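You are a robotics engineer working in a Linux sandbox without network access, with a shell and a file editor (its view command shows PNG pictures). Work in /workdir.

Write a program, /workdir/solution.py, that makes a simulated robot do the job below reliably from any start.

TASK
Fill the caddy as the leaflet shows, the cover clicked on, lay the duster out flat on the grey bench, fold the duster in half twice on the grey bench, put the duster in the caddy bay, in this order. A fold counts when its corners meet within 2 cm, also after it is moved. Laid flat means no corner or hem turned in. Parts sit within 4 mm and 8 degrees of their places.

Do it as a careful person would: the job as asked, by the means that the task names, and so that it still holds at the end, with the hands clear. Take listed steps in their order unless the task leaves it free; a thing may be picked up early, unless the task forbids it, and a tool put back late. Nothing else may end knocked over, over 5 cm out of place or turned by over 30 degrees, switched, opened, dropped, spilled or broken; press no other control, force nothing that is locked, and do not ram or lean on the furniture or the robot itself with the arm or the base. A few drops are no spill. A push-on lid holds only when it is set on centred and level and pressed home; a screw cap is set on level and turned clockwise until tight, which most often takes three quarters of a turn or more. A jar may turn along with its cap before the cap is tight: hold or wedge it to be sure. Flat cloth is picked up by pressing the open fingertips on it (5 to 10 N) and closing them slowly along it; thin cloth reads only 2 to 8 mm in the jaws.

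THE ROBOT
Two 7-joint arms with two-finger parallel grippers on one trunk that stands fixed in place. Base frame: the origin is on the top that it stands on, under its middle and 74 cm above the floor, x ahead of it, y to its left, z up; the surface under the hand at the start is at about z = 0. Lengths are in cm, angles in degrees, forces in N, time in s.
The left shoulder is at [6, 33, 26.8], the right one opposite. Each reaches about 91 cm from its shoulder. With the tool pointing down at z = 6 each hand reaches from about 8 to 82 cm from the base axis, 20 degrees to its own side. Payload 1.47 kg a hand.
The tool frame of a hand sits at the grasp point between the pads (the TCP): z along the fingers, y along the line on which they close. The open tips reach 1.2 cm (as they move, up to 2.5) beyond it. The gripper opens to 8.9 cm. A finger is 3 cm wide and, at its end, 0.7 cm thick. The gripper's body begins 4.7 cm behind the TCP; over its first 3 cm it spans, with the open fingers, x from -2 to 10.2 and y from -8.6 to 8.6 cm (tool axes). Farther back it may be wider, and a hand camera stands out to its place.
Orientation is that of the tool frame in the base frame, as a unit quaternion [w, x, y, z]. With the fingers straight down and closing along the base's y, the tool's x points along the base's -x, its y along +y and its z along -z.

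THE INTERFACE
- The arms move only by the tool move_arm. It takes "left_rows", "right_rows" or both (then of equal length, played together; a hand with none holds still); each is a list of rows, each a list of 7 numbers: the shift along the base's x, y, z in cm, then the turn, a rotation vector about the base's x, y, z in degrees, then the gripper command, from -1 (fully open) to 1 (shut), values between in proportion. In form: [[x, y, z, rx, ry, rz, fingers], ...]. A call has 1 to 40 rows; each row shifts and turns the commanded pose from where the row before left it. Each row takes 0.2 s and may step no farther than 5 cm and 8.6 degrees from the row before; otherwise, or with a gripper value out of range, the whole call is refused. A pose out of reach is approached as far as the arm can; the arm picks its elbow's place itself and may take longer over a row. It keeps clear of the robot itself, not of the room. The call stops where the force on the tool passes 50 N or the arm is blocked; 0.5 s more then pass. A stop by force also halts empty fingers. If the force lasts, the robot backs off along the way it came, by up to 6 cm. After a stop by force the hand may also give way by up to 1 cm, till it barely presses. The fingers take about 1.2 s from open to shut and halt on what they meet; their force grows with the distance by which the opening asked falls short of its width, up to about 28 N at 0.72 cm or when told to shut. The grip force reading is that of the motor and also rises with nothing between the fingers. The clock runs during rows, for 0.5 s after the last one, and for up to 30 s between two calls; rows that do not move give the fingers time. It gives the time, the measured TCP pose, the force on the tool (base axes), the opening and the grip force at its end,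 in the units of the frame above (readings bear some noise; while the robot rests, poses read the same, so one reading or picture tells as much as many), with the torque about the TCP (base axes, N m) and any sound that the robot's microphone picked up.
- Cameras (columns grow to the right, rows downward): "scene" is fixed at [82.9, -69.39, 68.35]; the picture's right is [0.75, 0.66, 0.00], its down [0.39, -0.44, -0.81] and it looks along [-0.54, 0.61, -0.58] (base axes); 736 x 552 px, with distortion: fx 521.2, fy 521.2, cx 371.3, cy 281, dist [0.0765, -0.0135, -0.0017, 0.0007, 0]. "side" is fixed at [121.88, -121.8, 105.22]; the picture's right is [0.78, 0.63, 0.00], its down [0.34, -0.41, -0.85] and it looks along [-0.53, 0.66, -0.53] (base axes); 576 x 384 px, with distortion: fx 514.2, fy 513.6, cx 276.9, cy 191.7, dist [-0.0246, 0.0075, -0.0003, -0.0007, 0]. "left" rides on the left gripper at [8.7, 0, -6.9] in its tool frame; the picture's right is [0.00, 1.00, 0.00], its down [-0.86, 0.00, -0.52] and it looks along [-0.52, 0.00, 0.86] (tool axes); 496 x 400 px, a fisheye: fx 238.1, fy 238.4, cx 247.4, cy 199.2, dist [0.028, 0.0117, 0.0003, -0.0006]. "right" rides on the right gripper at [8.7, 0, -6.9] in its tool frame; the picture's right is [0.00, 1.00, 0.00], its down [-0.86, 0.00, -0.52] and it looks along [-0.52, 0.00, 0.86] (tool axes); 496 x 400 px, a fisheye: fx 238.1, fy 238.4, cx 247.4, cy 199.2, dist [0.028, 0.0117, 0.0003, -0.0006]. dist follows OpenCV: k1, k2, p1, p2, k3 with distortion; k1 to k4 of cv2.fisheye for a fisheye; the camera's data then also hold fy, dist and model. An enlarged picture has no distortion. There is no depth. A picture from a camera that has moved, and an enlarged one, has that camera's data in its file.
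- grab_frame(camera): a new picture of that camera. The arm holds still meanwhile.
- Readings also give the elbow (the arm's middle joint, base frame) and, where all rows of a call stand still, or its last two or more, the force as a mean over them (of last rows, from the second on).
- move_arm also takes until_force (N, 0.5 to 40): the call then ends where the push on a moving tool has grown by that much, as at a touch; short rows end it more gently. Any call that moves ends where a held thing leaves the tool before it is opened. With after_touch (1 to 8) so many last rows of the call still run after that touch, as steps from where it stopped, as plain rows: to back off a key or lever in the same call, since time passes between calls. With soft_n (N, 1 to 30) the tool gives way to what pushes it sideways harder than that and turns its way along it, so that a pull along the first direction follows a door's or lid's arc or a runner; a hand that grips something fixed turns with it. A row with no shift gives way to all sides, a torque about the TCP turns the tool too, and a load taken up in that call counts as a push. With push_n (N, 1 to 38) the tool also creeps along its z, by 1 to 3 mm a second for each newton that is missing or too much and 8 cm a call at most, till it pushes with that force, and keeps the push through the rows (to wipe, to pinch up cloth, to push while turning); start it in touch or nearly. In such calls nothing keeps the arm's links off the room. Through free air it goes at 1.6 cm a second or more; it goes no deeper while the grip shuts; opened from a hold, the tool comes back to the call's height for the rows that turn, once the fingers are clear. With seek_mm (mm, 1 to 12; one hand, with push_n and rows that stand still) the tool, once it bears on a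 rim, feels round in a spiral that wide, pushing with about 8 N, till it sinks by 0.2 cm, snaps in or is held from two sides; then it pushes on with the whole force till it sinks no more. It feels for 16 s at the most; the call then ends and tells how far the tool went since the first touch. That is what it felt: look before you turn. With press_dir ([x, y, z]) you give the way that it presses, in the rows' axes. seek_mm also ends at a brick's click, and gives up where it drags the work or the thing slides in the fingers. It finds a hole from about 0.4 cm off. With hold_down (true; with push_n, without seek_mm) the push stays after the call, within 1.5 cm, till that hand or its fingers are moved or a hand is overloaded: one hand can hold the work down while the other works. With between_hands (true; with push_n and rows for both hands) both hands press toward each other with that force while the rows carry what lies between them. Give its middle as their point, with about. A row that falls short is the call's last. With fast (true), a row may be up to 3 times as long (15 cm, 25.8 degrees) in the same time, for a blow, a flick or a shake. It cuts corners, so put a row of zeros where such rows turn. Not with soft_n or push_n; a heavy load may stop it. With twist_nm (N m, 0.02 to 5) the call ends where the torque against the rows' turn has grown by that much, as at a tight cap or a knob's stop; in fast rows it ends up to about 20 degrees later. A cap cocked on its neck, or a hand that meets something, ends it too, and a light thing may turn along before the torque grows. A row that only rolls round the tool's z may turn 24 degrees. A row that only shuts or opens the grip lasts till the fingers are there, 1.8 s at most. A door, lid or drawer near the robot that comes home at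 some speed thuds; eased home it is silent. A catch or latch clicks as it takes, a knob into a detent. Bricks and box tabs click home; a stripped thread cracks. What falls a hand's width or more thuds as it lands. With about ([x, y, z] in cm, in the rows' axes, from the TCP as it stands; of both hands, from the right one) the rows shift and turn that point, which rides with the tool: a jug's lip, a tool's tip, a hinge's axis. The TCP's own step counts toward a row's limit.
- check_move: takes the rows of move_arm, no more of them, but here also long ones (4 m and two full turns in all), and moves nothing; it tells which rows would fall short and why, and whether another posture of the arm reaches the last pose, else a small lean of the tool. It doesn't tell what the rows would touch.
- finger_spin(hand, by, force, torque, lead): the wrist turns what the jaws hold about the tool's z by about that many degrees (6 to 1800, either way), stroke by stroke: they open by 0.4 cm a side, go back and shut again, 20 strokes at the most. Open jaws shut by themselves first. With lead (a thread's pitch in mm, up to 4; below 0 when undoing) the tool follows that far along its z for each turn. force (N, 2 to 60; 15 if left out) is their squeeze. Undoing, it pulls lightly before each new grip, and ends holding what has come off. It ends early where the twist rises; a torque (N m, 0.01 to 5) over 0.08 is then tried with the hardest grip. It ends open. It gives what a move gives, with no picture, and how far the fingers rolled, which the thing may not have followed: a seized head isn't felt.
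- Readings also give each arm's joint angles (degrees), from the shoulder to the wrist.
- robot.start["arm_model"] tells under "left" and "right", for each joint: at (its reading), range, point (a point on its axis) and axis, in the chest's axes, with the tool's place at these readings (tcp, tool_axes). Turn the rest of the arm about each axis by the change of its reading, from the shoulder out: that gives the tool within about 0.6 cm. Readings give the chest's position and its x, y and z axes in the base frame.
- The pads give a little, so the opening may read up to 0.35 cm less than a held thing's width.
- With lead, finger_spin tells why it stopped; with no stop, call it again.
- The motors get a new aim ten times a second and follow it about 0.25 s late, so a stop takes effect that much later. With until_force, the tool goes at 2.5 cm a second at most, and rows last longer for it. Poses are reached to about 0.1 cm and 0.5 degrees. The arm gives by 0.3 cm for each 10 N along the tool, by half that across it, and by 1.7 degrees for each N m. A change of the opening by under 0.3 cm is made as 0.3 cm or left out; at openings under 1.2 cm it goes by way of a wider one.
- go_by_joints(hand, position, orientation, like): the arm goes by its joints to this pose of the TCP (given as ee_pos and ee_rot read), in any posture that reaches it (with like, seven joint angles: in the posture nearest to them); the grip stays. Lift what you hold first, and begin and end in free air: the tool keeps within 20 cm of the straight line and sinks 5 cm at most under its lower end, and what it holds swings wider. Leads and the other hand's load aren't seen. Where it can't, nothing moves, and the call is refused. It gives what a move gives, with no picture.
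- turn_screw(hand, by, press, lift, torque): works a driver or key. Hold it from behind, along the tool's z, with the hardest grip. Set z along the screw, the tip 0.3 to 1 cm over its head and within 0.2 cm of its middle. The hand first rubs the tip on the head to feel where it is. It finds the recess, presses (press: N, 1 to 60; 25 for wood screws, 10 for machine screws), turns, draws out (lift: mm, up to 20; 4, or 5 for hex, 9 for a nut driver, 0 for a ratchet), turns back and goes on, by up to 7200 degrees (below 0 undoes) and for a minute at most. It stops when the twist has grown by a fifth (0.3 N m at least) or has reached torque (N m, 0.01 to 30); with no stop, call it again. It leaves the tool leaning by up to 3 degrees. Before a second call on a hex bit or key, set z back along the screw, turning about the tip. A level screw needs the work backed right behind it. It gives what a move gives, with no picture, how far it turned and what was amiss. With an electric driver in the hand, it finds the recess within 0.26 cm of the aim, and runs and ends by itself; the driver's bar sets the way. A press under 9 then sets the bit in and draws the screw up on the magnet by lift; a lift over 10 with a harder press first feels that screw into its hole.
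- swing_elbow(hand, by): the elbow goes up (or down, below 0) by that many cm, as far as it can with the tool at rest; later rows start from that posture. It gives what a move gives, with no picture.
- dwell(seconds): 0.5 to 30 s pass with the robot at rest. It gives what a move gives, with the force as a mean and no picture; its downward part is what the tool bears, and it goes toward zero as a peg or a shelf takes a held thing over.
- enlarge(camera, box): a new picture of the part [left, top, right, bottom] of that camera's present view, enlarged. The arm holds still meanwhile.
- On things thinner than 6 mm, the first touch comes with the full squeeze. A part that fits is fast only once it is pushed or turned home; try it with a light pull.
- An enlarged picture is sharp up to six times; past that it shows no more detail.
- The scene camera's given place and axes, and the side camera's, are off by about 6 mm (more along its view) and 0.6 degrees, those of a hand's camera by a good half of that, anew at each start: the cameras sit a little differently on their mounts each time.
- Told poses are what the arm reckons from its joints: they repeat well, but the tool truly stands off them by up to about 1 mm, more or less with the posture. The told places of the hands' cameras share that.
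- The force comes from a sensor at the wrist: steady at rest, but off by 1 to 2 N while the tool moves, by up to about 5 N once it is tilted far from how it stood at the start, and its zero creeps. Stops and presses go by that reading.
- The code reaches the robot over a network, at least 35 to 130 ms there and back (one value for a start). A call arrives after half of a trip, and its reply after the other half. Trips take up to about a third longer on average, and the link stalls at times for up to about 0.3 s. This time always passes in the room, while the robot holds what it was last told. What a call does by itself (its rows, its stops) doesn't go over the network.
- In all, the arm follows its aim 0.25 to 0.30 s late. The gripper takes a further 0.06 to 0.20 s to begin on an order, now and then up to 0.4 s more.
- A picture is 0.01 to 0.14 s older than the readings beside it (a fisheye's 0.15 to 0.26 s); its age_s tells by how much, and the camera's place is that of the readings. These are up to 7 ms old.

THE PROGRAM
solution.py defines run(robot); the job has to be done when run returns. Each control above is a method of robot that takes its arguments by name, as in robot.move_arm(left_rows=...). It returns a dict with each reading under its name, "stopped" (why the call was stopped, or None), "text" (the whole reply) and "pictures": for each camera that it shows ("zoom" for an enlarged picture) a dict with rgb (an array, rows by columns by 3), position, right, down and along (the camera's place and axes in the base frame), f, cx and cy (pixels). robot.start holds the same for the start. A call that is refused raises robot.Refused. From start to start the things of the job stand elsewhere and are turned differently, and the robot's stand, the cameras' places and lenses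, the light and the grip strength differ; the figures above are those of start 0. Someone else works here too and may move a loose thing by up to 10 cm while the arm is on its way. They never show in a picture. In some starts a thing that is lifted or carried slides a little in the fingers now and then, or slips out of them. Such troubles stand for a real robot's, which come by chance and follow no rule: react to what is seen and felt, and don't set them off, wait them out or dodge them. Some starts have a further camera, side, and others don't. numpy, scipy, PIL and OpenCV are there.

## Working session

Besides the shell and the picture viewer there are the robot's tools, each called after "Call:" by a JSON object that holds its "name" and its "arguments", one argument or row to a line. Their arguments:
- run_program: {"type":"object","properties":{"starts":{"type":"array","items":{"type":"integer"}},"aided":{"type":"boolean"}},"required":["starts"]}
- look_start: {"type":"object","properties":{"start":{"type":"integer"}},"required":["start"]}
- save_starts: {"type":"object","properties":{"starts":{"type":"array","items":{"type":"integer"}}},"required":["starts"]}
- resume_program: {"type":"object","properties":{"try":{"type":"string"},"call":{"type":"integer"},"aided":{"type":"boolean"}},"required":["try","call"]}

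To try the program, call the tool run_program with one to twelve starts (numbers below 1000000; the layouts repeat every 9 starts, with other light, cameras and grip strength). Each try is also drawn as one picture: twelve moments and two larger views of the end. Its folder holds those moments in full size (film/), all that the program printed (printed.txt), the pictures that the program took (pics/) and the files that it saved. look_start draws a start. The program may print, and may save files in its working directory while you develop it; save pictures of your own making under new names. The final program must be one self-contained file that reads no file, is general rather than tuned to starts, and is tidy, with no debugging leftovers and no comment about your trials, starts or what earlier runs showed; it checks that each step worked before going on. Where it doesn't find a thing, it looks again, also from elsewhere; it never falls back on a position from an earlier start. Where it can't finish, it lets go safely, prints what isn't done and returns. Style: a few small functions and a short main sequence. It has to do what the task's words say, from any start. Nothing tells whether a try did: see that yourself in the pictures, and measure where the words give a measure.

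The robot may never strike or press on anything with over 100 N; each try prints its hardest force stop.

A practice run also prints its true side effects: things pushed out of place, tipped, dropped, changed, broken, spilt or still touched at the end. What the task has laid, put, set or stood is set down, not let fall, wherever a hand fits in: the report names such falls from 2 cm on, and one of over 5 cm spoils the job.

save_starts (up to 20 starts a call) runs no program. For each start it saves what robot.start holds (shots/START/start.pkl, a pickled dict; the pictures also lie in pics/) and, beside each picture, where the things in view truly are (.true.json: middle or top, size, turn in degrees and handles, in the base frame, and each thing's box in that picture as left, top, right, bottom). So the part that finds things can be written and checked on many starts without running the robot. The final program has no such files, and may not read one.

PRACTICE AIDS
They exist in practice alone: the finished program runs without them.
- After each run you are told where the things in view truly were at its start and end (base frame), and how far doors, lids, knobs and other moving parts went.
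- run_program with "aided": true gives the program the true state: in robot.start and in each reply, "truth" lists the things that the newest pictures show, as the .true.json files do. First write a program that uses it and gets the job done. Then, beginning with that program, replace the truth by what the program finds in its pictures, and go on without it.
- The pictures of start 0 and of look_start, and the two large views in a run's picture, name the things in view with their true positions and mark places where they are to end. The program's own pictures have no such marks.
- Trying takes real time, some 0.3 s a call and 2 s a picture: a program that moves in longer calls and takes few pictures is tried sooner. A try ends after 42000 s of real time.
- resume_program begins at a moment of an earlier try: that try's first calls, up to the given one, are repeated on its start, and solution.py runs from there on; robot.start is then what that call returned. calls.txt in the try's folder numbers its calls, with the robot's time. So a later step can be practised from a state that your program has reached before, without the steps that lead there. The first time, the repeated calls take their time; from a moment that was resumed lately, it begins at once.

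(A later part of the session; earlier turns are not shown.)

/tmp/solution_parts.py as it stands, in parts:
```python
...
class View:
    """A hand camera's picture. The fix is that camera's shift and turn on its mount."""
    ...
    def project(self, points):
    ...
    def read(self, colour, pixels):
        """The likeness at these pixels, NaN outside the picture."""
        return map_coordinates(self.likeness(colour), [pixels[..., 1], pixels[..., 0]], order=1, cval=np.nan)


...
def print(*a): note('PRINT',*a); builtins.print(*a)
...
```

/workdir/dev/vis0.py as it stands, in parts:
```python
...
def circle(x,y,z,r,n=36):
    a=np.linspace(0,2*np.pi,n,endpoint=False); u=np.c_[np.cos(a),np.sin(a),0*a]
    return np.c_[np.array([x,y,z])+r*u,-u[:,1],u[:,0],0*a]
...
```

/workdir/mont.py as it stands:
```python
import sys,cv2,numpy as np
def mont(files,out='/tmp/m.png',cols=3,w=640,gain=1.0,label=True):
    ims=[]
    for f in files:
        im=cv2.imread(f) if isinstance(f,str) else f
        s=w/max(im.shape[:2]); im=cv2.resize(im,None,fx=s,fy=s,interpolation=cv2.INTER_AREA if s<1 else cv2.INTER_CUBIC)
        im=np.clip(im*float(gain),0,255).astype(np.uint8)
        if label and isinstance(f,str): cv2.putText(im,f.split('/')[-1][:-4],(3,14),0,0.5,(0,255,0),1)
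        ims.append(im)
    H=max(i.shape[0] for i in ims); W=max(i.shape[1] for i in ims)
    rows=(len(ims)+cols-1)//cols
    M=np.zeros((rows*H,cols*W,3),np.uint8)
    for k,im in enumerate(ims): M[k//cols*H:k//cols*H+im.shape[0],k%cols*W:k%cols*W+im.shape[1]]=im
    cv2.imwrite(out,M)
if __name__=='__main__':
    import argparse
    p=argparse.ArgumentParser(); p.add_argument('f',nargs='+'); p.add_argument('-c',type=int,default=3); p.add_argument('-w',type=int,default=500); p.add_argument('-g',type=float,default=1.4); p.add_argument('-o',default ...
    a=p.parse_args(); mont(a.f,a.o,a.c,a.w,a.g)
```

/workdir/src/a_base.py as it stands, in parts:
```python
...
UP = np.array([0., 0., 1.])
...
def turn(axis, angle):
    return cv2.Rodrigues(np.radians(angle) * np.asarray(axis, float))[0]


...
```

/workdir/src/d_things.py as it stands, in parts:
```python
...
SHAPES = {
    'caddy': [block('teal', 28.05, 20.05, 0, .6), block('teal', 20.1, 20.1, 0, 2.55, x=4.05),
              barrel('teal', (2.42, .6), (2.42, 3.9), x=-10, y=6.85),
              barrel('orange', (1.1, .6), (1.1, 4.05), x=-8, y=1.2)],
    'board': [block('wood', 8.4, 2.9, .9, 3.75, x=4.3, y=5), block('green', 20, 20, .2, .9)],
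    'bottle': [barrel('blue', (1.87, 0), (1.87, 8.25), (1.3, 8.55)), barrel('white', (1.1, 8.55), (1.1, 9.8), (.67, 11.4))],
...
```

View /tmp/m.png

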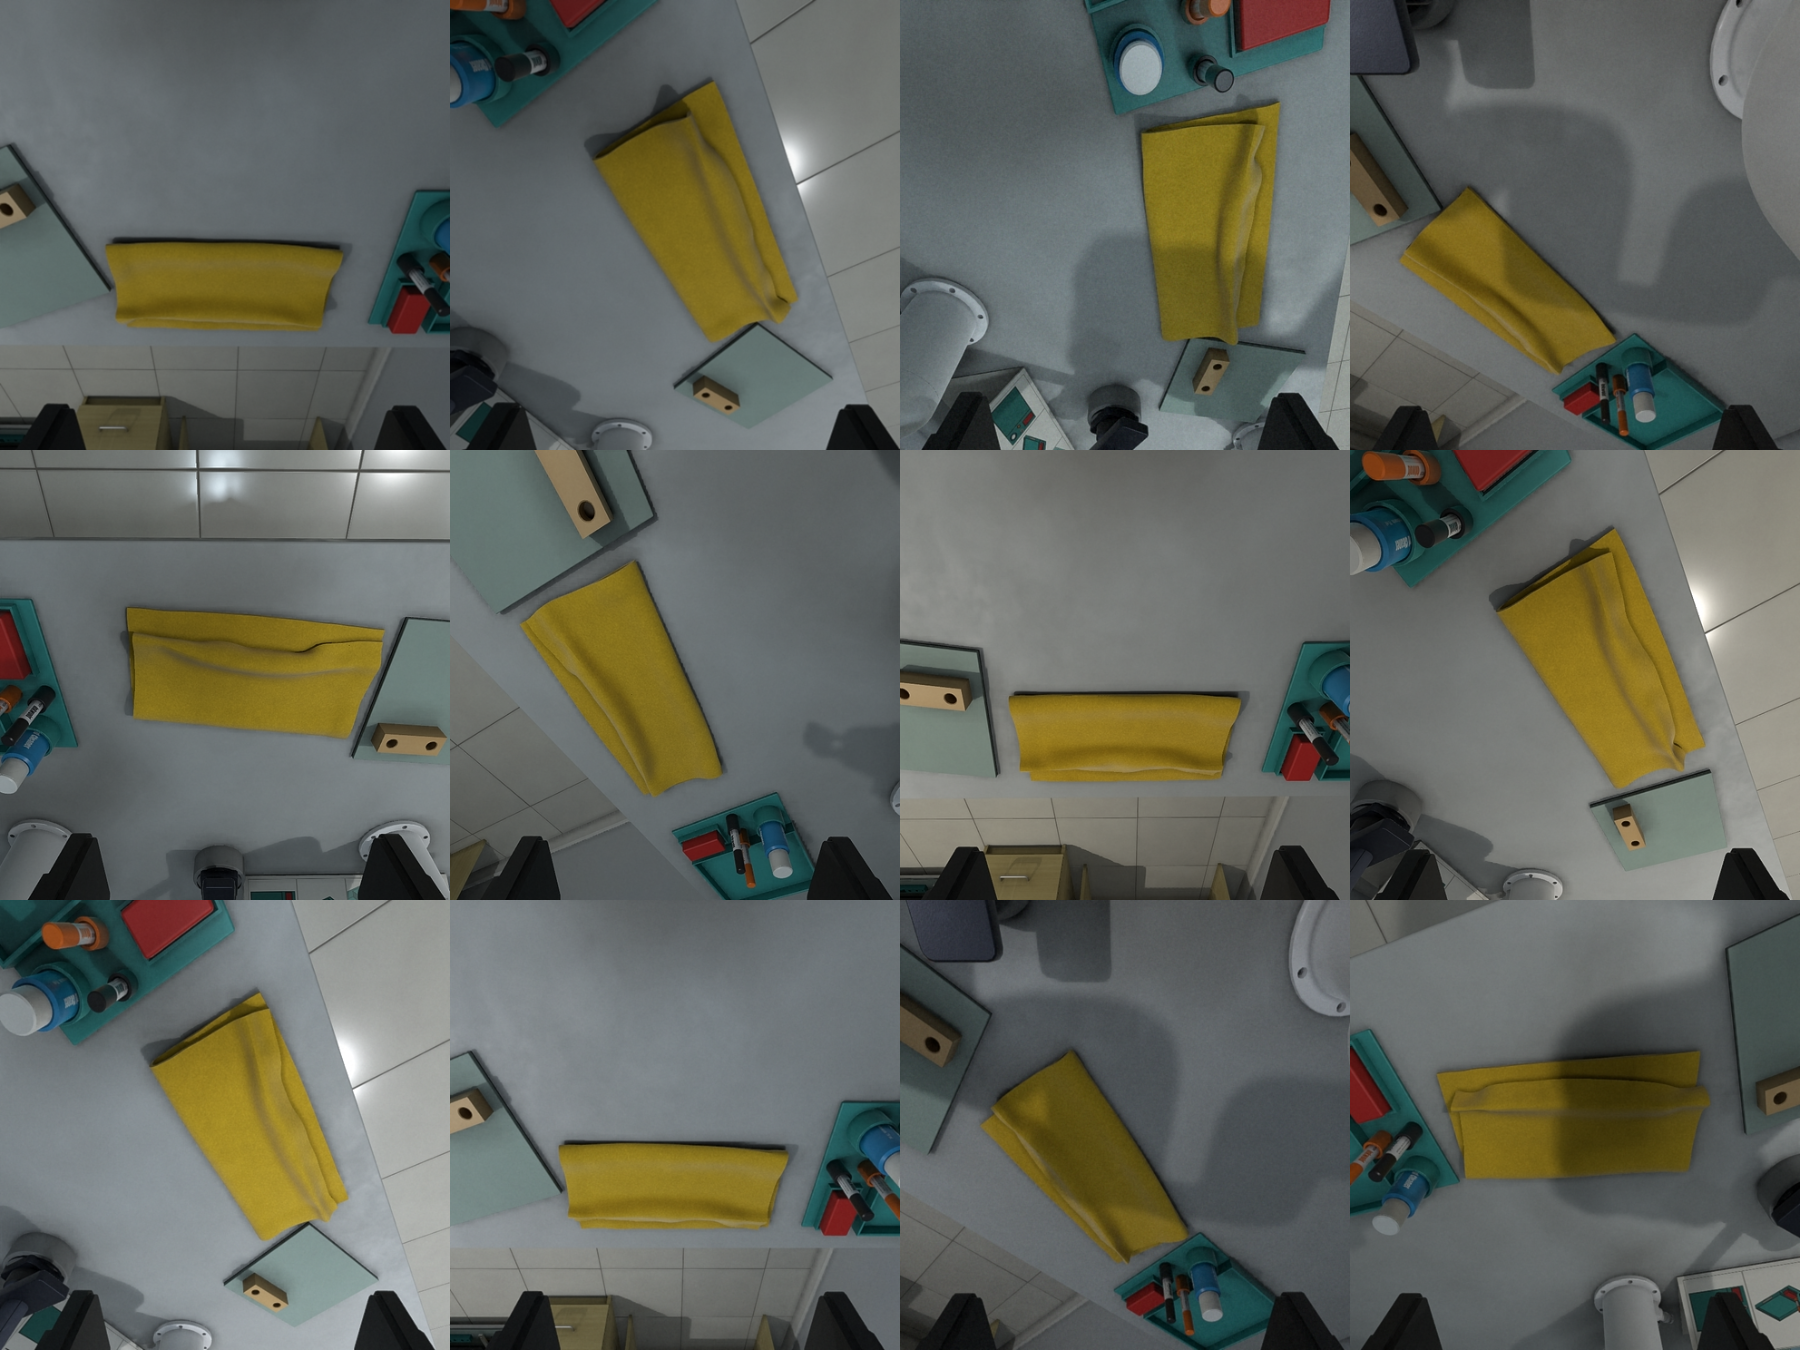

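```bash
cd /workdir
cat > dev/ev4.py <<'E'
# layer offsets (u: from spine 1, v: from spine 2; z) relative to bottom corner, after fold 2 and after the carry
import sys,glob,pickle,numpy as np
np.set_printoptions(precision=1,suppress=True,linewidth=200)
def tl(w): return np.sqrt(5.5**2-(w/2-.9)**2)-3
def tips(w): return w[0]+tl(w[2])*w[1][:,2]
un=lambda v:v/np.linalg.norm(v)
def show(c,order,u,v):
    r=np.c_[(c-c[order[0]])@u,(c-c[order[0]])@v,c[:,2]][order]
    D=np.linalg.norm(c[:,None,:2]-c[:,:2],axis=2).max()
    return ' '.join('%4.1f,%4.1f,%3.1f|'%tuple(x) for x in r[1:])+' max %.1f'%D
for d in sorted(sum((glob.glob('runs/'+g) for g in sys.argv[1:]),[])):
    try: E=pickle.load(open(d+'/events.pkl','rb'))
    except Exception: continue
    order=None
    for i,e in enumerate(E):
        if e['kind']!='lay': continue
        p=[x for x in E[:i] if x['kind']=='pinch'][-1]; s=e['stroke']
        see=next((x for x in E[i:] if x['kind']=='see'),None)
        if not see or not see['truth']: continue
        c=np.array(see['truth']['own_corners']); c0=np.array(p['truth']['own_corners']); path=next(iter(s.values()))
        if len(s)==2 and p['layers']==1 and see['truth']['lies_open']<.6 and p['truth']['lies_open']>.9:
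            L,R=tips(s['left'][2]),tips(s['right'][2])
            top=[np.linalg.norm(c0[:,:2]-q[:2],axis=1).argmin() for q in (L,R)]
            bot=[min(set(range(4))-set(top),key=lambda k:np.linalg.norm(c[k]-c[t])) for t in top]
            left=un((c[bot[0]]-c[bot[1]])*(1,1,0)); u=np.cross(left,[0,0,1.]); v=-left
            order=[bot[1],top[1],top[0],bot[0]]
            print(d[5:],e['par'],'F1 L %.1f %.1f R %.1f %.1f'%tuple(x for k in (0,1) for x in ((c[top[k]]-c[bot[k]])@u,(c[top[k]]-c[bot[k]])@v)),'top',see['truth']['top_z'])
        elif order and p['layers']==2: print('   F2',show(c,order,u,v),list(s),list(p['w'].values()),'tilt %.0f'%np.degrees(np.arcsin(path[0][1][:,2]@u)))
        elif order and p['layers']==4:
            a0=un((tips(path[1])-tips(path[0]))*(1,1,0)); a1=un((tips(path[-4])-tips(path[-7]))*(1,1,0))
            an=np.arctan2(a1[1],a1[0])-np.arctan2(a0[1],a0[0]); Rz=np.array([[np.cos(an),-np.sin(an),0],[np.sin(an),np.cos(an),0],[0,0,1]])
            print('   CA',show(c,order,Rz@u,Rz@v),list(s),list(p['w'].values()),'lead u%.0f v%.0f'%(a0@u,a0@v),'tilt %.0f'%np.degrees(np.arccos(-path[0][1][2,2]+-1e-9)))
E
python3 dev/ev4.py '049*'
```

```text
049_start63 {'LOW': 1.8, 'SHEAR': 0.8, 'DRAG': 23.8} F1 L -3.3 1.1 R -1.4 0.1 top 3.7
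   F2 -0.3, 0.3,0.8| -0.1, 0.3,1.4|  0.1,-0.7,2.1| max 1.1 ['right'] [0.83] tilt 0
   CA -2.5, 1.5,1.3| -2.6, 1.4,2.2| -2.9, 0.5,2.9| max 3.0 ['left'] [1.89] lead u-1 v-0 tilt 0
049_start64 {'LOW': 2.8, 'SHEAR': 0.8, 'DRAG': 23.8} F1 L -2.5 1.2 R 2.3 0.3 top 4.2
   F2  1.9, 0.3,1.4|  4.8,-0.3,3.3|  4.2,-1.8,5.6| max 4.9 ['right'] [0.88] tilt 0
   CA  3.6, 1.8,0.9|  3.5, 2.2,2.8|  1.2, 1.0,6.6| max 4.1 ['left'] [1.8] lead u-0 v-1 tilt 0
049_start66 {'LOW': 1.8, 'SHEAR': 0.8, 'DRAG': 23.8} F1 L -2.4 1.9 R -3.9 0.3 top 3.6
   F2 -3.7, 0.4,0.7| -0.2,-0.1,1.6| -0.3,-0.6,2.4| max 3.7 ['left'] [0.96] tilt -24
   CA -1.7, 0.9,1.4| -0.9, 0.2,2.3| -1.0,-0.4,3.2| max 2.0 ['left'] [1.84] lead u-1 v-0 tilt 0
049_start67 {'LOW': 0.9, 'SHEAR': 0.8, 'DRAG': 23.8} F1 L -3.8 1.0 R -1.1 -0.0 top 3.3
   F2 -0.8, 0.1,0.9| -3.3,-0.3,4.0| -0.2,-0.6,4.0| max 3.4 ['right'] [0.97] tilt 0
   CA -0.4,-0.0,1.6| -0.1,-0.0,2.2| -0.3,-0.9,3.0| max 0.9 ['left'] [1.76] lead u-1 v-0 tilt 0
049_start68 {'LOW': 0.9, 'SHEAR': 0.8, 'DRAG': 23.8} F1 L -2.4 1.1 R -4.5 0.3 top 3.5
   F2 -4.5,-0.0,0.9| -1.4,-0.5,1.0| -0.9,-0.7,1.9| max 4.5 ['right'] [1.09] tilt 0
   CA -5.6, 1.3,1.5| -2.9, 0.4,1.5| -2.6,-0.0,2.2| max 5.7 ['left'] [1.73] lead u-1 v0 tilt 0
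049_start69 {'LOW': 2.8, 'SHEAR': 0.8, 'DRAG': 23.8} F1 L -1.2 1.5 R -3.1 -0.2 top 3.6
   F2 -2.9, 0.0,0.8| -0.6,-0.1,1.9| -0.2,-0.6,3.0| max 2.9 ['right'] [1.08] tilt 0
   CA -1.3, 1.5,0.9| -1.1, 1.8,1.7|  0.0, 0.5,2.6| max 2.1 ['left'] [1.92] lead u-0 v-1 tilt 0
049_start70 {'LOW': 2.8, 'SHEAR': 0.8, 'DRAG': 23.8} F1 L 0.2 1.7 R -1.9 0.5 top 2.9
   F2 -0.9, 0.9,0.9| -0.5, 1.2,1.3| -0.7, 0.1,2.1| max 1.3 ['right'] [0.85] tilt 0
   CA -0.7, 1.2,1.4| -0.2, 1.2,1.9| -0.5, 0.3,2.7| max 1.4 ['left'] [1.8] lead u-1 v0 tilt 0
049_start72 {'LOW': 2.8, 'SHEAR': 0.8, 'DRAG': 23.8} F1 L 0.9 1.6 R -1.9 0.6 top 3.1
   F2 -1.1, 1.2,0.7| -0.0, 1.0,0.8| -1.1, 0.6,2.0| max 1.6 ['right'] [1.04] tilt 0
   CA -0.5, 0.9,1.4|  0.1, 1.3,1.8| -0.3,-0.0,2.9| max 1.4 ['left'] [1.93] lead u0 v-1 tilt 0
049_start73 {'LOW': 1.8, 'SHEAR': 0.8, 'DRAG': 23.8} F1 L -2.7 1.2 R -3.5 0.9 top 3.7
   F2 -3.5, 0.8,0.3|  0.2,-0.3,1.8| -0.9,-6.5,5.4| max 7.8 ['right'] [0.9] tilt -12
   CA -1.1, 0.9,1.0|  0.6,-0.3,3.0| -0.1,-6.0,5.2| max 7.0 ['left'] [2.03] lead u-1 v-0 tilt 0
049_start74 {'LOW': 1.8, 'SHEAR': 0.8, 'DRAG': 23.8} F1 L -2.0 1.8 R -3.8 0.8 top 3.5
   F2 -3.6, 0.6,0.4|  0.0,-0.9,1.7| -1.4,-1.2,3.0| max 3.9 ['left'] [0.68] tilt -24
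   CA -1.3, 1.1,1.4|  0.5,-1.0,2.0| -1.3,-0.9,2.6| max 2.7 ['left'] [1.8] lead u-1 v-0 tilt 0
```

```bash
cd /workdir && grep -n -B6 -A1 "has moved" runs/049_start71/log.txt | cut -c1-170 | head -50; cat dev/vload.py
```

```text
17-[124 #69]   move_arm {'until_force': 4} r [30.77 35.05  7.89] F[-0.2  0.1  0.3] w3.64 stopped in row 38 (right hand): the force on the tool change
18-[148 #78] fit 2 ['caddy'] [ 0.01  0.07 -0.  ] 0.70
19-[148 #78] fit 2 ['bottle'] [ 0.15 -0.09  0.04] 0.60
20-[148 #78] chose 4.46 ['right'] room [3.71]
21-[157 #82] fit 1 ['cover'] [0.15 0.13 0.  ] 1.00
22-[159 #84] fit 1 ['cover'] [-0.5   0.73  0.  ] 0.90
23:[159 #84] PRINT Setback (placing the cover): the cover has moved
24-[168 #90] find cover [ 34.04 -19.86   0.82] yaw 150 up 1.00 0.95
--
31-[195 #102] fit 1 ['cover'] [-0.09 -0.07  0.  ] 0.90
32-[195 #103]   move_arm {'until_force': 6} r [ 33.99 -19.77   4.03] F[ 0.2  0.  -0.2] w4.64 
33-[208 #108] fit 1 ['caddy'] [-0.27 -0.02 -0.  ] 0.73
34-[208 #109]   move_arm {'until_force': 4} r [30.82 35.05 12.33] F[-0.3  0.5  0.7] w2.81 stopped in row 17 (right hand): the force on the tool change
35-[215 #111] chose 3.01 ['right'] room [2.21]
36-[221 #115] fit 1 ['cover'] [0.25 0.86 0.  ] 0.79
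37:[221 #115] PRINT Setback (placing the cover): the cover has moved
38-[239 #125] find cover [30.91 35.12  5.65] yaw -50 up 1.00 0.70
--
55-[298 #151] find black marker [35.98 38.38  0.36] yaw 24 up 0.00 0.41
56-[298 #151] find orange marker [33.01 28.59  1.61] yaw 67 up 0.00 0.38
57-[298 #151] find eraser None None 0.00
58-[313 #158] fit 2 ['caddy'] [0.15 0.06 0.  ] 0.68
59-[313 #158] chose 4.32 ['right'] room [2.33]
60-[326 #164] fit 1 ['cover'] [0.59 0.68 0.  ] 0.84
61:[326 #164] PRINT Setback (placing the cover): the cover has moved
62-[350 #175] find cover [30.71 34.99  9.02] yaw 140 up 1.00 0.86
63-[350 #175] find black marker [39.42 41.31  1.7 ] yaw -107 up 0.00 0.39
64-[350 #175] find orange marker [36.1  28.08  1.5 ] yaw 89 up 0.00 0.39
65-[350 #175] find eraser None None 0.00
66-[366 #182] fit 2 ['caddy'] [-0.15 -0.02 -0.  ] 0.66
67-[366 #182] chose 3.83 ['right'] room [2.39]
68-[382 #188] fit 1 ['cover'] [0.6  0.62 0.  ] 0.76
69:[382 #188] PRINT Setback (placing the cover): the cover has moved
70-[407 #199] find cover [30.82 38.24  4.84] yaw -68 up 1.00 0.59
--
87-[474 #226] find black marker [35.82 38.44  0.96] yaw -9 up 0.00 0.55
88-[474 #226] find orange marker [32.96 28.46  1.86] yaw 70 up 0.00 0.40
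89-[474 #226] find eraser [37.02 36.44  3.95] yaw -90 up -0.19 0.22
90-[491 #233] fit 2 ['caddy'] [-0.01 -0.04 -0.  ] 0.63
91-[491 #233] chose 4.15 ['right'] room [2.21]
92-[506 #239] fit 1 ['cover'] [0.25 0.88 0.  ] 0.79
93:[506 #239] PRINT Setback (placing the cover): the cover has moved
94-[520 #246] find cover [31.   34.96  5.98] yaw -53 up 1.00 0.68
--
99-[530 #250] find black marker [24.98 16.17  0.54] yaw 5 up 0.00 0.47
100-[530 #250] find orange marker [36.6  37.53 -3.85] yaw 107 up 1.00 0.45
101-[530 #250] find eraser None None 0.00
102-[538 #254] fit 2 ['caddy'] [ 0.13  0.04 -0.  ] 0.70
103-[538 #254] chose 3.10 ['left'] room [0.77]
104-[546 #257] fit 1 ['cover'] [-0.87 -0.46 -0.  ] 0.94
import pickle,glob,sys,time
sys.path.insert(0,'/workdir')
from mont import mont
for f in sorted(glob.glob('/workdir/src/*.py')): exec(open(f).read())
np.set_printoptions(precision=2,suppress=True,linewidth=200)
def data():
    for f in sorted(glob.glob('/workdir/runs/036*/views.pkl')): yield f.split('/')[-2][-2:],pickle.load(open(f,'rb'))
```

```bash
cd /workdir && cat > /tmp/v2.py <<'E'
exec(open('/workdir/dev/vload.py').read())
ims=[]
for run,ns in (('049_start71',(84,115,164,257)),):
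  D=pickle.load(open(f'runs/{run}/views.pkl','rb'))
  for n in ns:
    v=[v for v in D if v['n']==n][0]; V=View(v['pic'],v['hand'],v['fix'])
    im=v['pic']['rgb'][...,::-1].copy()
    p,ax=v['poses']['cover']
    for q in V.project(p+SHAPES['cover'][0].points@ax.T): cv2.circle(im,tuple(q.astype(int)),2,(0,0,255),-1)
    print(n,p,[ (t['name'],t.get('middle'),t.get('top')) for t in v['truth'] if 'cover' in t['name'] or 'bottle' in t['name']], V.origin)
    ims.append(im)
mont(ims,cols=4,w=400)
E
python3 /tmp/v2.py
```

```text
84 [ 39.79 -23.41   1.05] [('pump bottle', None, None), ('pump cover', None, None)] [ 39.57 -19.52  19.03]
115 [30.69 34.97  9.15] [('pump bottle', None, None), ('pump cover', None, None)] [30.61 42.41 31.2 ]
164 [30.75 34.95  8.99] [('pump bottle', None, None), ('pump cover', None, None)] [34.44 41.52 31.13]
257 [31.06 34.97  9.27] [('pump bottle', None, None), ('pump cover', None, None)] [24.46 31.51 31.18]
```

View /tmp/m.png

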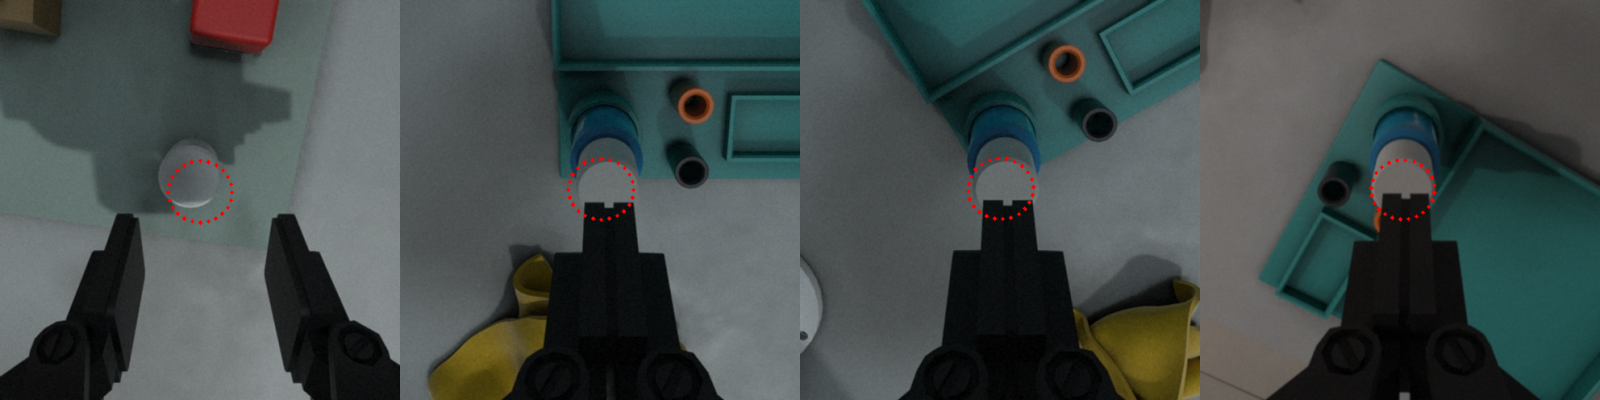

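```bash
cd /workdir && grep -h "push_n.*snap\|push_n': 38" runs/04[89]*/log.txt | sed -E 's/.*push_n.: ([0-9]+).*\] ([lr] \[[^]]*\]) F(\[[^]]*\]).*(heard.*)?/\1 \2 \3/' | head -30; grep -L snap runs/04[89]*/log.txt; grep -n -B3 -A12 "eraser" runs/049_start68/log.txt | cut -c1-170 | sed -n 30,95p
```

```text
[214 #102]   move_arm {'push_n': 18, 'press_dir': [0, 0, -1]} r [30.75 25.58 15.11] F[-1.4 -2.8 18.3] w0.0  heard: snap
[240 #128]   move_arm {'push_n': 18, 'press_dir': [0, 0, -1]} r [30.78 25.35 14.89] F[-2.  -4.9 18.1] w0.0  heard: snap
[196 #103]   move_arm {'push_n': 18, 'press_dir': [0, 0, -1]} r [30.54 25.4  14.93] F[-2.4 -3.7 18. ] w0.0  heard: snap
[572 #282]   move_arm {'push_n': 18, 'press_dir': [0, 0, -1]} l [30.32 34.96 15.21] F[-1.7  0.1 17.6] w0.0  heard: snap
[196 #99]   move_arm {'push_n': 26, 'press_dir': [0, 0, -1]} r [30.51 25.51 14.94] F[-3.1 -4.6 26.5] w0.0  heard: snap
[190 #99]   move_arm {'push_n': 18, 'press_dir': [0, 0, -1]} r [30.68 25.51 14.99] F[-1.7 -2.8 17.6] w0.0  heard: snap
[174 #90]   move_arm {'push_n': 18, 'press_dir': [0, 0, -1]} l [46.8  24.15 14.95] F[-3.5  0.  18. ] w0.0  heard: snap
[179 #90]   move_arm {'push_n': 26, 'press_dir': [0, 0, -1]} l [46.74 24.23 14.95] F[-5.7  0.2 25. ] w0.0  heard: snap
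[186 #99]   move_arm {'push_n': 26, 'press_dir': [0, 0, -1]} r [30.8  25.46 14.93] F[-2.8 -5.3 26.1] w0.0  heard: snap
[192 #102]   move_arm {'push_n': 26, 'press_dir': [0, 0, -1]} r [30.72 25.53 14.94] F[-2.9 -5.2 25.6] w0.0  heard: snap
[413 #206]   move_arm {'push_n': 18, 'press_dir': [0, 0, -1]} r [31.06 35.62 15.34] F[-2.4 -3.2 18. ] w0.0  heard: snap
[184 #100]   move_arm {'push_n': 18, 'press_dir': [0, 0, -1]} r [30.64 25.28 15.  ] F[-2.  -3.  17.6] w0.0  heard: snap
[254 #133]   move_arm {'push_n': 18, 'press_dir': [0, 0, -1]} r [30.78 25.27 14.94] F[-1.  -2.3 18.3] w0.0  heard: snap
[196 #97]   move_arm {'push_n': 26, 'press_dir': [0, 0, -1]} l [46.98 24.15 14.96] F[-6.2 -0.4 25.3] w0.0  heard: snap
[177 #94]   move_arm {'push_n': 18, 'press_dir': [0, 0, -1]} r [30.73 25.28 14.91] F[-1.4 -4.3 18.6] w0.0  heard: snap
[197 #97]   move_arm {'push_n': 18, 'press_dir': [0, 0, -1]} r [30.56 25.46 14.97] F[-1.9 -3.4 18. ] w0.0  heard: snap
[209 #101]   move_arm {'push_n': 26, 'press_dir': [0, 0, -1]} r [30.69 25.56 14.91] F[-2.1 -5.7 26.1] w0.0  heard: snap
[250 #123]   move_arm {'push_n': 18, 'press_dir': [0, 0, -1]} r [30.74 25.35 15.  ] F[-2.7 -5.7 17.9] w0.0  heard: snap
[190 #101]   move_arm {'push_n': 18, 'press_dir': [0, 0, -1]} r [30.62 25.3  14.91] F[-1.5 -3.9 17.8] w0.0  heard: snap
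[188 #100]   move_arm {'push_n': 18, 'press_dir': [0, 0, -1]} r [30.77 25.2  14.92] F[-2.2 -4.4 19.2] w0.0  heard: snap
[173 #91]   move_arm {'push_n': 18, 'press_dir': [0, 0, -1]} l [46.6  24.22 14.9 ] F[-4.7  1.2 17.8] w0.0  heard: snap
[194 #99]   move_arm {'push_n': 18, 'press_dir': [0, 0, -1]} r [30.65 25.5  14.94] F[-2.3 -4.2 18.4] w0.0  heard: snap
runs/049_start71/log.txt
62-[391 #188] chose 5.89 ['left'] room [4.06]
63:[395 #191] fit 1 ['eraser'] [-0.21  0.16  0.  ] 0.44
64:[397 #193] fit 1 ['eraser'] [-0.29  0.01  0.  ] 0.46
65-[397 #194]   move_arm {'until_force': 6} l [43.14 25.52  5.21] F[-0.6  0.2  1.2] w5.27 stopped in row 13 (left hand): the force on the tool changed
66-[403 #196]   move_arm {} l [42.89 25.52  8.83] F[ 0.  -0.1 -0.1] w0.2 stopped in row 2 (left hand): the held thing left the tool; 
67:[404 #196] PRINT Setback (placing the eraser): the part slipped out
68:[412 #202] find eraser [41.89 24.7   2.88] yaw 20 up 0.30 0.61
69-[426 #209] fit 2 ['caddy'] [ 0.01 -0.28  0.  ] 0.58
70-[426 #209] chose 9.73 ['left'] room [0.09]
71:[438 #215] fit 1 ['eraser'] [-0.07  0.1   0.  ] 0.72
72:[440 #217] fit 1 ['eraser'] [-0.16  0.16  0.  ] 0.78
73-[440 #218]   move_arm {'until_force': 6} l [42.88 22.82  3.99] F[-0.1  0.9  0.1] w8.6 stopped in row 13 (left hand): the force on the tool changed
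74-[452 #223] fit 1 ['caddy'] [-0.36  0.42 -0.  ] 0.22
75-[456 #226]   move_arm {'until_force': 4} l [42.51 23.04  4.78] F[-1.2  0.7  0.8] w7.0 stopped in row 12 (left hand): the force on the tool changed
76-[459 #227]   move_arm {'until_force': 6} l [42.61 23.01  4.73] F[0.1 0.5 0.1] w7.0 stopped in row 3 (left hand): the force on the tool changed 
77-[460 #228]   move_arm {'push_n': 10, 'seek_mm': 5, 'press_dir': [0, 0, -1]} l [42.98 22.44  4.54] F[2.6 2.7 6.8] w7.0  the left tool went since the first touch: [0.35,
78:[479 #229] PRINT Setback (placing the eraser): the caddy has moved
79:[498 #237] find eraser [43.19 23.07  0.85] yaw -154 up 1.00 0.50
80-[520 #246] fit 2 ['caddy'] [ 0.69 -0.23  0.  ] 0.56
81-[520 #246] chose 5.16 ['left'] room [3.23]
82:[523 #249] fit 1 ['eraser'] [ 0.16 -0.28 -0.  ] 0.45
83:[524 #251] fit 1 ['eraser'] [-0.19 -0.36 -0.  ] 0.49
84-[524 #252]   move_arm {'until_force': 6} l [43.19 23.05  4.88] F[0.3 0.2 0. ] w5.27 
85-[533 #257] fit 1 ['caddy'] [-0.19  0.08 -0.  ] 0.47
86-[533 #258]   move_arm {'until_force': 4} l [43.59 24.07  4.72] F[-0.5  0.9  1.9] w3.2 stopped in row 23 (left hand): the force on the tool changed
87-[557 #269] fit 2 ['caddy'] [0.01 0.02 0.  ] 0.59
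88:[557 #269] fit 2 ['eraser'] [-0.05 -0.05  0.53] 0.46
89-[579 #278] SEE open 0.29 top 6.4 [[36.1,7.5,0.3],[35.7,-2.5,0.4],[17.6,-3.1,0.3],[26.1,14.9,0.6]] d [10.  12.4 18.1 19.9 19.9 21.3]
90-[579 #278] BOX [[34.9,-15.3],[35.9,6.2],[26.2,13.3],[14.2,1.3]] stray 12.9
91-[579 #278] PAR 2.8
92-[579 #278] TIPS -0.5 c1:0.3 -0.6 c0:0.2 -0.9 c3:0.2 -2.5 c2:5.8 -0.4 c2:0.3 -1.4 c2:6.6
93-[579 #278] TRY c2:0.3 c1:0.3 80
94-[579 #278] chose 5.29 ['left', 'right'] room [0.65]
95-[606 #288]   move_arm {'until_force': 3} l [34.82  0.45  3.13] F[0.3 0.7 2.7] w4.49 r [18.35 -0.28  3.07] F[ 0.7 -0.5  0.5] w4.52 stopped in row 9 (left hand): the for
96-[609 #289]   move_arm {'push_n': 10, 'press_dir': [0, 0, -1]} l [35.01  2.14  3.14] F[-0.3 -1.9  9.4] w0.99 r [17.85  1.7   2.86] F[ 1.7 -2.7 10. ] w0.75 
97-[620 #293]   move_arm {'until_force': 2} l [25.91 12.04 34.71] F[ 0.   0.1 -0.2] w0.85 r [ 24.58 -10.53  35.29] F[ 0.4 -0.8  0.6] w0.65 stopped in row 11 (right hand):
98-[637 #300] DID spread
99-[664 #314] SEE open 0.66 top 4.4 [[41.4,15.7,0.3],[50.9,13.1,0.3],[49.2,-12.3,0.9],[23.8,-7.6,0.4]] d [ 9.8 25.5 25.8 29.1 29.2 34.1]
100-[664 #314] BOX [[48.7,-13.7],[54.3,12.2],[35.1,14.8],[22.6,-8.0]] stray 2.8
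```

```bash
cd /workdir && for n in bottle cover "black marker" "orange marker" eraser caddy; do echo "== $n"; grep -H "fit 2 \['$n'\]" runs/04[089]*/log.txt | python3 -c "
import sys,re,numpy as np
R=[(l.split('/')[1][4:],[float(x) for x in re.findall(r'-?\d+\.\d*',l.split('\']')[1])]) for l in sys.stdin]
A=np.array([r[1] for r in R]); print(len(A),'median',np.median(A,0),'sd',A.std(0).round(2))
print([(r[0],r[1]) for r in R if max(map(abs,r[1][:3]))>.33 or r[1][3]<.52])"; done; for n in bottle cover "black marker" "orange marker" eraser caddy; do echo "== 1 $n"; grep -H "fit 1 \['$n'\]" runs/04[089]*/log.txt | python3 -c "
import sys,re,numpy as np
R=[(l.split('/')[1][9:],[float(x) for x in re.findall(r'-?\d+\.\d*',l.split('\']')[1])]) for l in sys.stdin]
A=np.array([r[1] for r in R]); print(len(A),'median',np.median(A,0),'sd',A.std(0).round(2))
print([(r[0],r[1]) for r in R if np.hypot(*r[1][:2])>.5 or r[1][3]<.38])"; done
```

```text
== bottle
28 median [ 0.07  -0.065  0.05   0.675] sd [0.08 0.15 0.07 0.1 ]
[('start65', [-0.27, -0.79, 0.01, 0.13])]
== cover
25 median [ 0.13 -0.12 -0.05  0.87] sd [0.07 0.06 0.07 0.05]
[]
== black marker
25 median [ 0.    0.   -0.06  0.73] sd [0.04 0.04 0.06 0.05]
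[]
== orange marker
24 median [-0.01  -0.085  0.07   0.92 ] sd [0.04 0.04 0.05 0.01]
[]
== eraser
23 median [ 0.02 -0.23  0.3   0.72] sd [0.14 0.09 0.18 0.07]
[('start50', [0.11, -0.33, 0.4, 0.67]), ('start54', [0.16, -0.31, 0.5, 0.73]), ('start55', [0.17, -0.28, 0.45, 0.76]), ('start57', [-0.27, -0.14, 0.4, 0.65]), ('start58', [0.13, -0.27, 0.36, 0.73]), ('start59', [0.1, -0.28, 0.48, 0.76]), ('start67', [0.01, -0.37, 0.42, 0.69]), ('start68', [-0.05, -0.05, 0.53, 0.46]), ('start73', [0.12, -0.34, 0.39, 0.69]), ('start74', [-0.21, -0.14, 0.47, 0.66])]
== caddy
166 median [0.   0.01 0.   0.67] sd [0.2  0.14 0.   0.05]
[('start32', [-0.03, -0.64, -0.0, 0.68]), ('start50', [0.68, 0.04, -0.0, 0.62]), ('start65', [1.64, 0.63, 0.0, 0.74]), ('start65', [0.35, -0.27, -0.0, 0.68]), ('start63', [0.55, -0.17, -0.0, 0.67]), ('start67', [0.11, -0.36, 0.0, 0.71]), ('start67', [0.7, 0.11, 0.0, 0.68]), ('start68', [0.09, -0.65, 0.0, 0.65]), ('start68', [0.69, -0.23, 0.0, 0.56]), ('start70', [0.95, 0.09, 0.0, 0.56]), ('start74', [0.38, -0.43, 0.0, 0.74]), ('start76', [0.0, -0.52, -0.0, 0.7])]
== 1 bottle
60 median [-0.005 -0.03   0.     0.76 ] sd [0.09 0.1  0.   0.11]
[]
== 1 cover
97 median [0.   0.01 0.   0.87] sd [0.22 0.3  0.   0.12]
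[('53', [0.47, 0.7, -0.0, 0.82]), ('53', [0.35, 0.89, -0.0, 0.84]), ('53', [0.56, 0.41, -0.0, 0.86]), ('53', [0.56, 0.71, -0.0, 0.87]), ('53', [-0.58, -0.26, 0.0, 0.87]), ('62', [0.38, 0.81, -0.0, 0.83]), ('62', [0.18, 0.82, -0.0, 0.86]), ('62', [0.15, 0.72, -0.0, 0.76]), ('62', [-0.27, 0.84, -0.0, 0.82]), ('62', [0.41, 0.48, 0.0, 0.86]), ('65', [-0.09, -0.09, 0.0, 0.34]), ('64', [0.15, -0.48, -0.0, 0.95]), ('70', [-0.09, 0.27, 0.0, 0.34]), ('71', [-0.5, 0.73, 0.0, 0.9]), ('71', [0.25, 0.86, 0.0, 0.79]), ('71', [0.59, 0.68, 0.0, 0.84]), ('71', [0.6, 0.62, 0.0, 0.76]), ('71', [0.25, 0.88, 0.0, 0.79]), ('71', [-0.87, -0.46, -0.0, 0.94])]
== 1 black marker
50 median [-0.05  0.05  0.    0.79] sd [0.08 0.1  0.   0.06]
[]
== 1 orange marker
60 median [-0.005  0.02   0.     0.75 ] sd [0.08 0.11 0.   0.08]
[]
== 1 eraser
62 median [-0.02 -0.03  0.    0.77] sd [0.12 0.17 0.   0.08]
[('32', [0.11, 0.63, -0.0, 0.72])]
== 1 caddy
130 median [0.01 0.11 0.   0.67] sd [0.14 0.13 0.   0.15]
[('52', [-0.26, 0.55, 0.0, 0.41]), ('53', [0.15, 0.68, 0.0, 0.55]), ('65', [0.11, -0.16, 0.0, 0.31]), ('68', [-0.36, 0.42, -0.0, 0.22])]
```

```bash
cd /workdir && cat > /tmp/v3.py <<'E'
exec(open('/workdir/dev/vload.py').read())
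import re
for f in sorted(glob.glob('runs/04[89]_*/views.pkl')):
    D=pickle.load(open(f,'rb')); out=[]; last=None
    for v in D:
        t=[t for t in v['truth'] or [] if t['name']=='caddy']
        if 'caddy' in v['poses'] and t and (last is None or np.any(v['poses']['caddy'][0]!=last)):
            p,ax=v['poses']['caddy']; last=p
            if not out and f.endswith('50/views.pkl'): print(t)
            t=t[0]; q=np.array([x for k,x in t.items() if k in('centre','position','pos','middle','center')][0])
            out.append('#%d(%.1f %.1f|%.1f,%.1f)'%(v['n'],*(p-q)[:2],*q[:2]) if not out or np.abs(q-q0).max()>.15 or np.abs((p-q)[:2]).max()>.3 else '.'); q0=q
    print(f[9:16],*out)
E
python3 /tmp/v3.py
```

```text
start50
start51
start52
start53
start54
start55
start56
start57
start58
start59
start62
start65
start63
start64
start66
start67
start68
start69
start70
start71
start72
start73
start74
start76
```

```bash
cd /workdir && python3 -c "
import pickle
D=pickle.load(open('runs/049_start70/views.pkl','rb'))
for t in D[12]['truth']: print(str(t)[:330])"
```

```text
{'name': 'pump bottle', 'centre': [32.2, -34.4, 6.6], 'size': [3.8, 3.8, 11.4], 'yaw': 109.0, 'tilt': 0, 'foot_top_z': [0.9, 12.3]}
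{'name': 'slim black marker', 'centre': [28.4, -23.0, 6.9], 'size': [1.4, 1.4, 11.2], 'yaw': 109.0, 'tilt': 0, 'foot_top_z': [1.3, 12.5]}
{'name': 'slim orange marker', 'centre': [30.2, -28.2, 6.9], 'size': [1.4, 1.4, 11.2], 'yaw': 109.0, 'tilt': 0, 'foot_top_z': [1.3, 12.5]}
{'name': 'red eraser', 'centre': [38.8, -22.7, 2.5], 'size': [7.0, 3.6, 3.2], 'yaw': 109.0, 'tilt': 0, 'foot_top_z': [0.9, 4.1]}
{'name': 'pump cover', 'centre': [42.0, -32.2, 2.6], 'size': [2.9, 2.9, 3.4], 'yaw': 109.0, 'tilt': 0, 'foot_top_z': [0.9, 4.3]}
{'name': 'duster', 'centre': [27.4, 2.8, 2.0], 'corners': [[37.2, 7.1, 1.2], [26.1, 14.9, 0.6], [16.4, 1.2, 0.3], [23.9, -6.8, 0.7]], 'top_z': 6.4, 'own_corners': [[36.1, 7.5, 0.3], [35.7, -2.5, 0.4], [17.6, -3.1, 0.3], [26.1, 14.9, 0.6]], 'lies_open': 0.29}
{'name': 'grey bench', 'top': [12.6, -2.0, 0.0], 'size': [138.0, 80.0], 'yaw': -90.0}
{'name': 'caddy bay', 'top': [37.6, 39.0, 0.6], 'size': [18.8, 18.8], 'yaw': 90.0}
{'name': 'board eraser', 'centre': [68.0, 64.6, 25.9], 'size': [11.0, 4.8, 3.1], 'yaw': 0.0, 'tilt': 0, 'foot_top_z': [24.3, 27.4]}
{'name': 'small parts board', 'centre': [35.4, -28.1, 1.9], 'size': [20.0, 20.0, 3.7], 'yaw': 109.0, 'tilt': 0, 'foot_top_z': [0.0, 3.7]}
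```

```bash
cd /workdir && cat > /tmp/v3.py <<'E'
exec(open('/workdir/dev/vload.py').read())
for f in sorted(glob.glob('runs/04[89]_*/views.pkl')):
    D=pickle.load(open(f,'rb')); out=[]; last=None
    for v in D:
        t=[t for t in v['truth'] or [] if t['name']=='caddy bay']
        if 'caddy' in v['poses'] and t and (last is None or np.any(v['poses']['caddy'][0]!=last)):
            p,ax=v['poses']['caddy']; first=last is None; last=p
            if first: continue
            t=t[0]; q=np.array(t['top']); s=q+turn(UP,t['yaw'])@(-14,0,0); e=p+ax@(-10,0,0)-s
            out.append('#%d(%.1f %.1f|%.1f,%.1f,%.0f)'%(v['n'],*e[:2],*q[:2],t['yaw']) if not out or np.abs(q-q0).max()>.15 or np.abs(e[:2]).max()>.25 else '.'); q0=q
    print(f[14:16],*out)
E
python3 /tmp/v3.py; sed -n 8,30p runs/048_start65/log.txt | cut -c1-220
```

```text
50 #40(-0.0 0.1|37.6,39.0,90) #82(-0.1 0.0|37.6,39.2,90) #113(-0.0 0.0|37.5,39.4,89) . . #183(0.2 0.1|38.0,39.4,89)
51 #40(0.0 0.1|37.6,39.0,90) . . . . . .
52 #40(0.0 -0.0|37.6,39.0,90) . . . . .
53 #36(0.1 0.0|37.6,49.0,90) . #107(-0.0 0.0|37.7,49.2,90) . . . . . . . . . . .
54 #37(-0.1 -0.0|37.6,39.0,90) . . . . .
55 #38(0.0 0.1|37.6,39.0,90) . . . . #179(-0.1 0.1|37.5,39.4,90)
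56 #41(0.1 -0.1|61.2,29.3,45) . . . . . .
57 #40(-0.0 0.0|61.2,29.3,45) . . . . .
58 #40(0.0 0.1|37.6,39.0,90) . . . . .
59 #39(-0.0 0.0|37.6,39.0,90) . . . . .
62 #35(-0.1 -0.0|37.6,49.0,90) . . . . . . . #261(0.0 -0.0|37.3,48.6,89) .
65 #40(0.0 0.0|61.2,29.3,45) #72(0.1 0.0|62.8,29.9,44) . #102(0.0 0.1|62.9,29.7,45) . . #170(0.1 -0.1|63.3,29.4,45) . .
63 #40(0.0 0.0|37.6,39.0,90) . . . #162(0.0 -0.0|37.6,39.1,90) #183(0.0 -0.1|38.2,39.0,90)
64 #35(0.0 -0.0|37.6,39.0,90) . . . . . #228(0.1 -0.0|37.4,38.8,89)
66 #39(0.0 0.0|61.2,29.3,45) . . . . #168(-0.0 0.1|61.5,29.3,46)
67 #36(-0.0 -0.0|37.6,39.0,90) . . . #155(0.1 0.1|37.7,38.6,89) #176(0.1 0.1|38.4,38.7,89)
68 #36(-0.1 0.0|37.6,39.0,90) . . #138(-0.0 0.0|37.6,38.5,89) . . #215(-0.2 0.0|37.7,38.3,89) #249(-0.1 0.1|38.4,38.0,89) .
69 #39(-0.0 -0.0|37.6,39.0,90) . #112(-0.0 0.0|37.7,39.3,90) . . .
70 #39(-0.0 -0.0|37.6,39.0,90) . . . . #189(-0.1 -0.1|37.6,39.2,90) #214(0.3 -0.1|38.4,39.3,89)
71 #39(0.1 -0.0|37.6,49.0,90) . . . . . .
72 #40(-0.1 -0.1|37.6,39.0,90) . . #142(-0.0 -0.1|37.4,38.9,89) . . . .
73 #40(-0.0 -0.0|37.6,39.0,90) . . . . #182(-0.0 0.1|37.8,38.8,90)
74 #41(0.1 -0.1|61.2,29.3,45) . . #122(0.0 0.0|61.4,28.9,45) . .
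76 #40(-0.0 0.0|37.6,39.0,90) . . #140(0.1 0.0|37.6,38.6,89) . . . . .
[86 #48] find cover [ 13.99 -23.94   0.87] yaw 96 up 1.00 0.99
[86 #48] find black marker [14.2  -7.55  1.18] yaw 90 up 1.00 0.80
[86 #48] find orange marker [ 10.78 -11.86   1.16] yaw 74 up 1.00 0.86
[86 #48] find eraser [ 20.2  -16.11   0.84] yaw -128 up 1.00 0.69
[86 #48] chose 5.30 ['left'] room [0.93]
[98 #51] fit 1 ['bottle'] [0.02 0.03 0.  ] 0.95
[99 #53] fit 1 ['bottle'] [0.02 0.02 0.  ] 0.81
[99 #54]   move_arm {'until_force': 6} l [  6.72 -16.93   7.97] F[0.1 0.5 0.1] w5.4 
[112 #59] fit 1 ['caddy'] [ 0.11 -0.16  0.  ] 0.31
[112 #60]   move_arm {'until_force': 4} l [46.46 24.31 11.84] F[ 0.1  0.4 -1. ] w2.16 stopped in row 28 (left hand): the force on the tool changed
[118 #61]   move_arm {'until_force': 6} l [46.43 24.33 10.46] F[-0.4  0.9  0.9] w2.16 stopped in row 6 (left hand): the force on the tool changed 
[120 #62]   move_arm {'push_n': 10, 'seek_mm': 5, 'press_dir': [0, 0, -1]} l [46.47 24.92 10.12] F[-1.5 -0.9  6.5] w2.16  the left tool went since the first touch: [-0.03, 0.57, -0.3]
[150 #70] fit 2 ['caddy'] [1.64 0.63 0.  ] 0.74
[150 #70] fit 2 ['bottle'] [-0.27 -0.79  0.01] 0.13
[150 #70] PRINT Setback (placing the bottle): the bottle is not in its seat
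[157 #74] find bottle [37.55 19.85  1.72] yaw 31 up 0.34 0.83
[157 #74] find cover [45.27 24.26  1.76] yaw -165 up 1.00 0.83
[157 #74] find black marker [49.9  25.05 -0.28] yaw 45 up 1.00 0.49
[157 #74] find orange marker [53.7  24.28 -3.65] yaw 95 up 0.98 0.37
[157 #74] find eraser None None 0.00
[165 #78] fit 2 ['caddy'] [-0. -0.  0.] 0.73
[165 #78] chose 6.08 ['left'] room [0.49]
[170 #81] fit 1 ['bottle'] [ 0.04 -0.03  0.  ] 0.82
```

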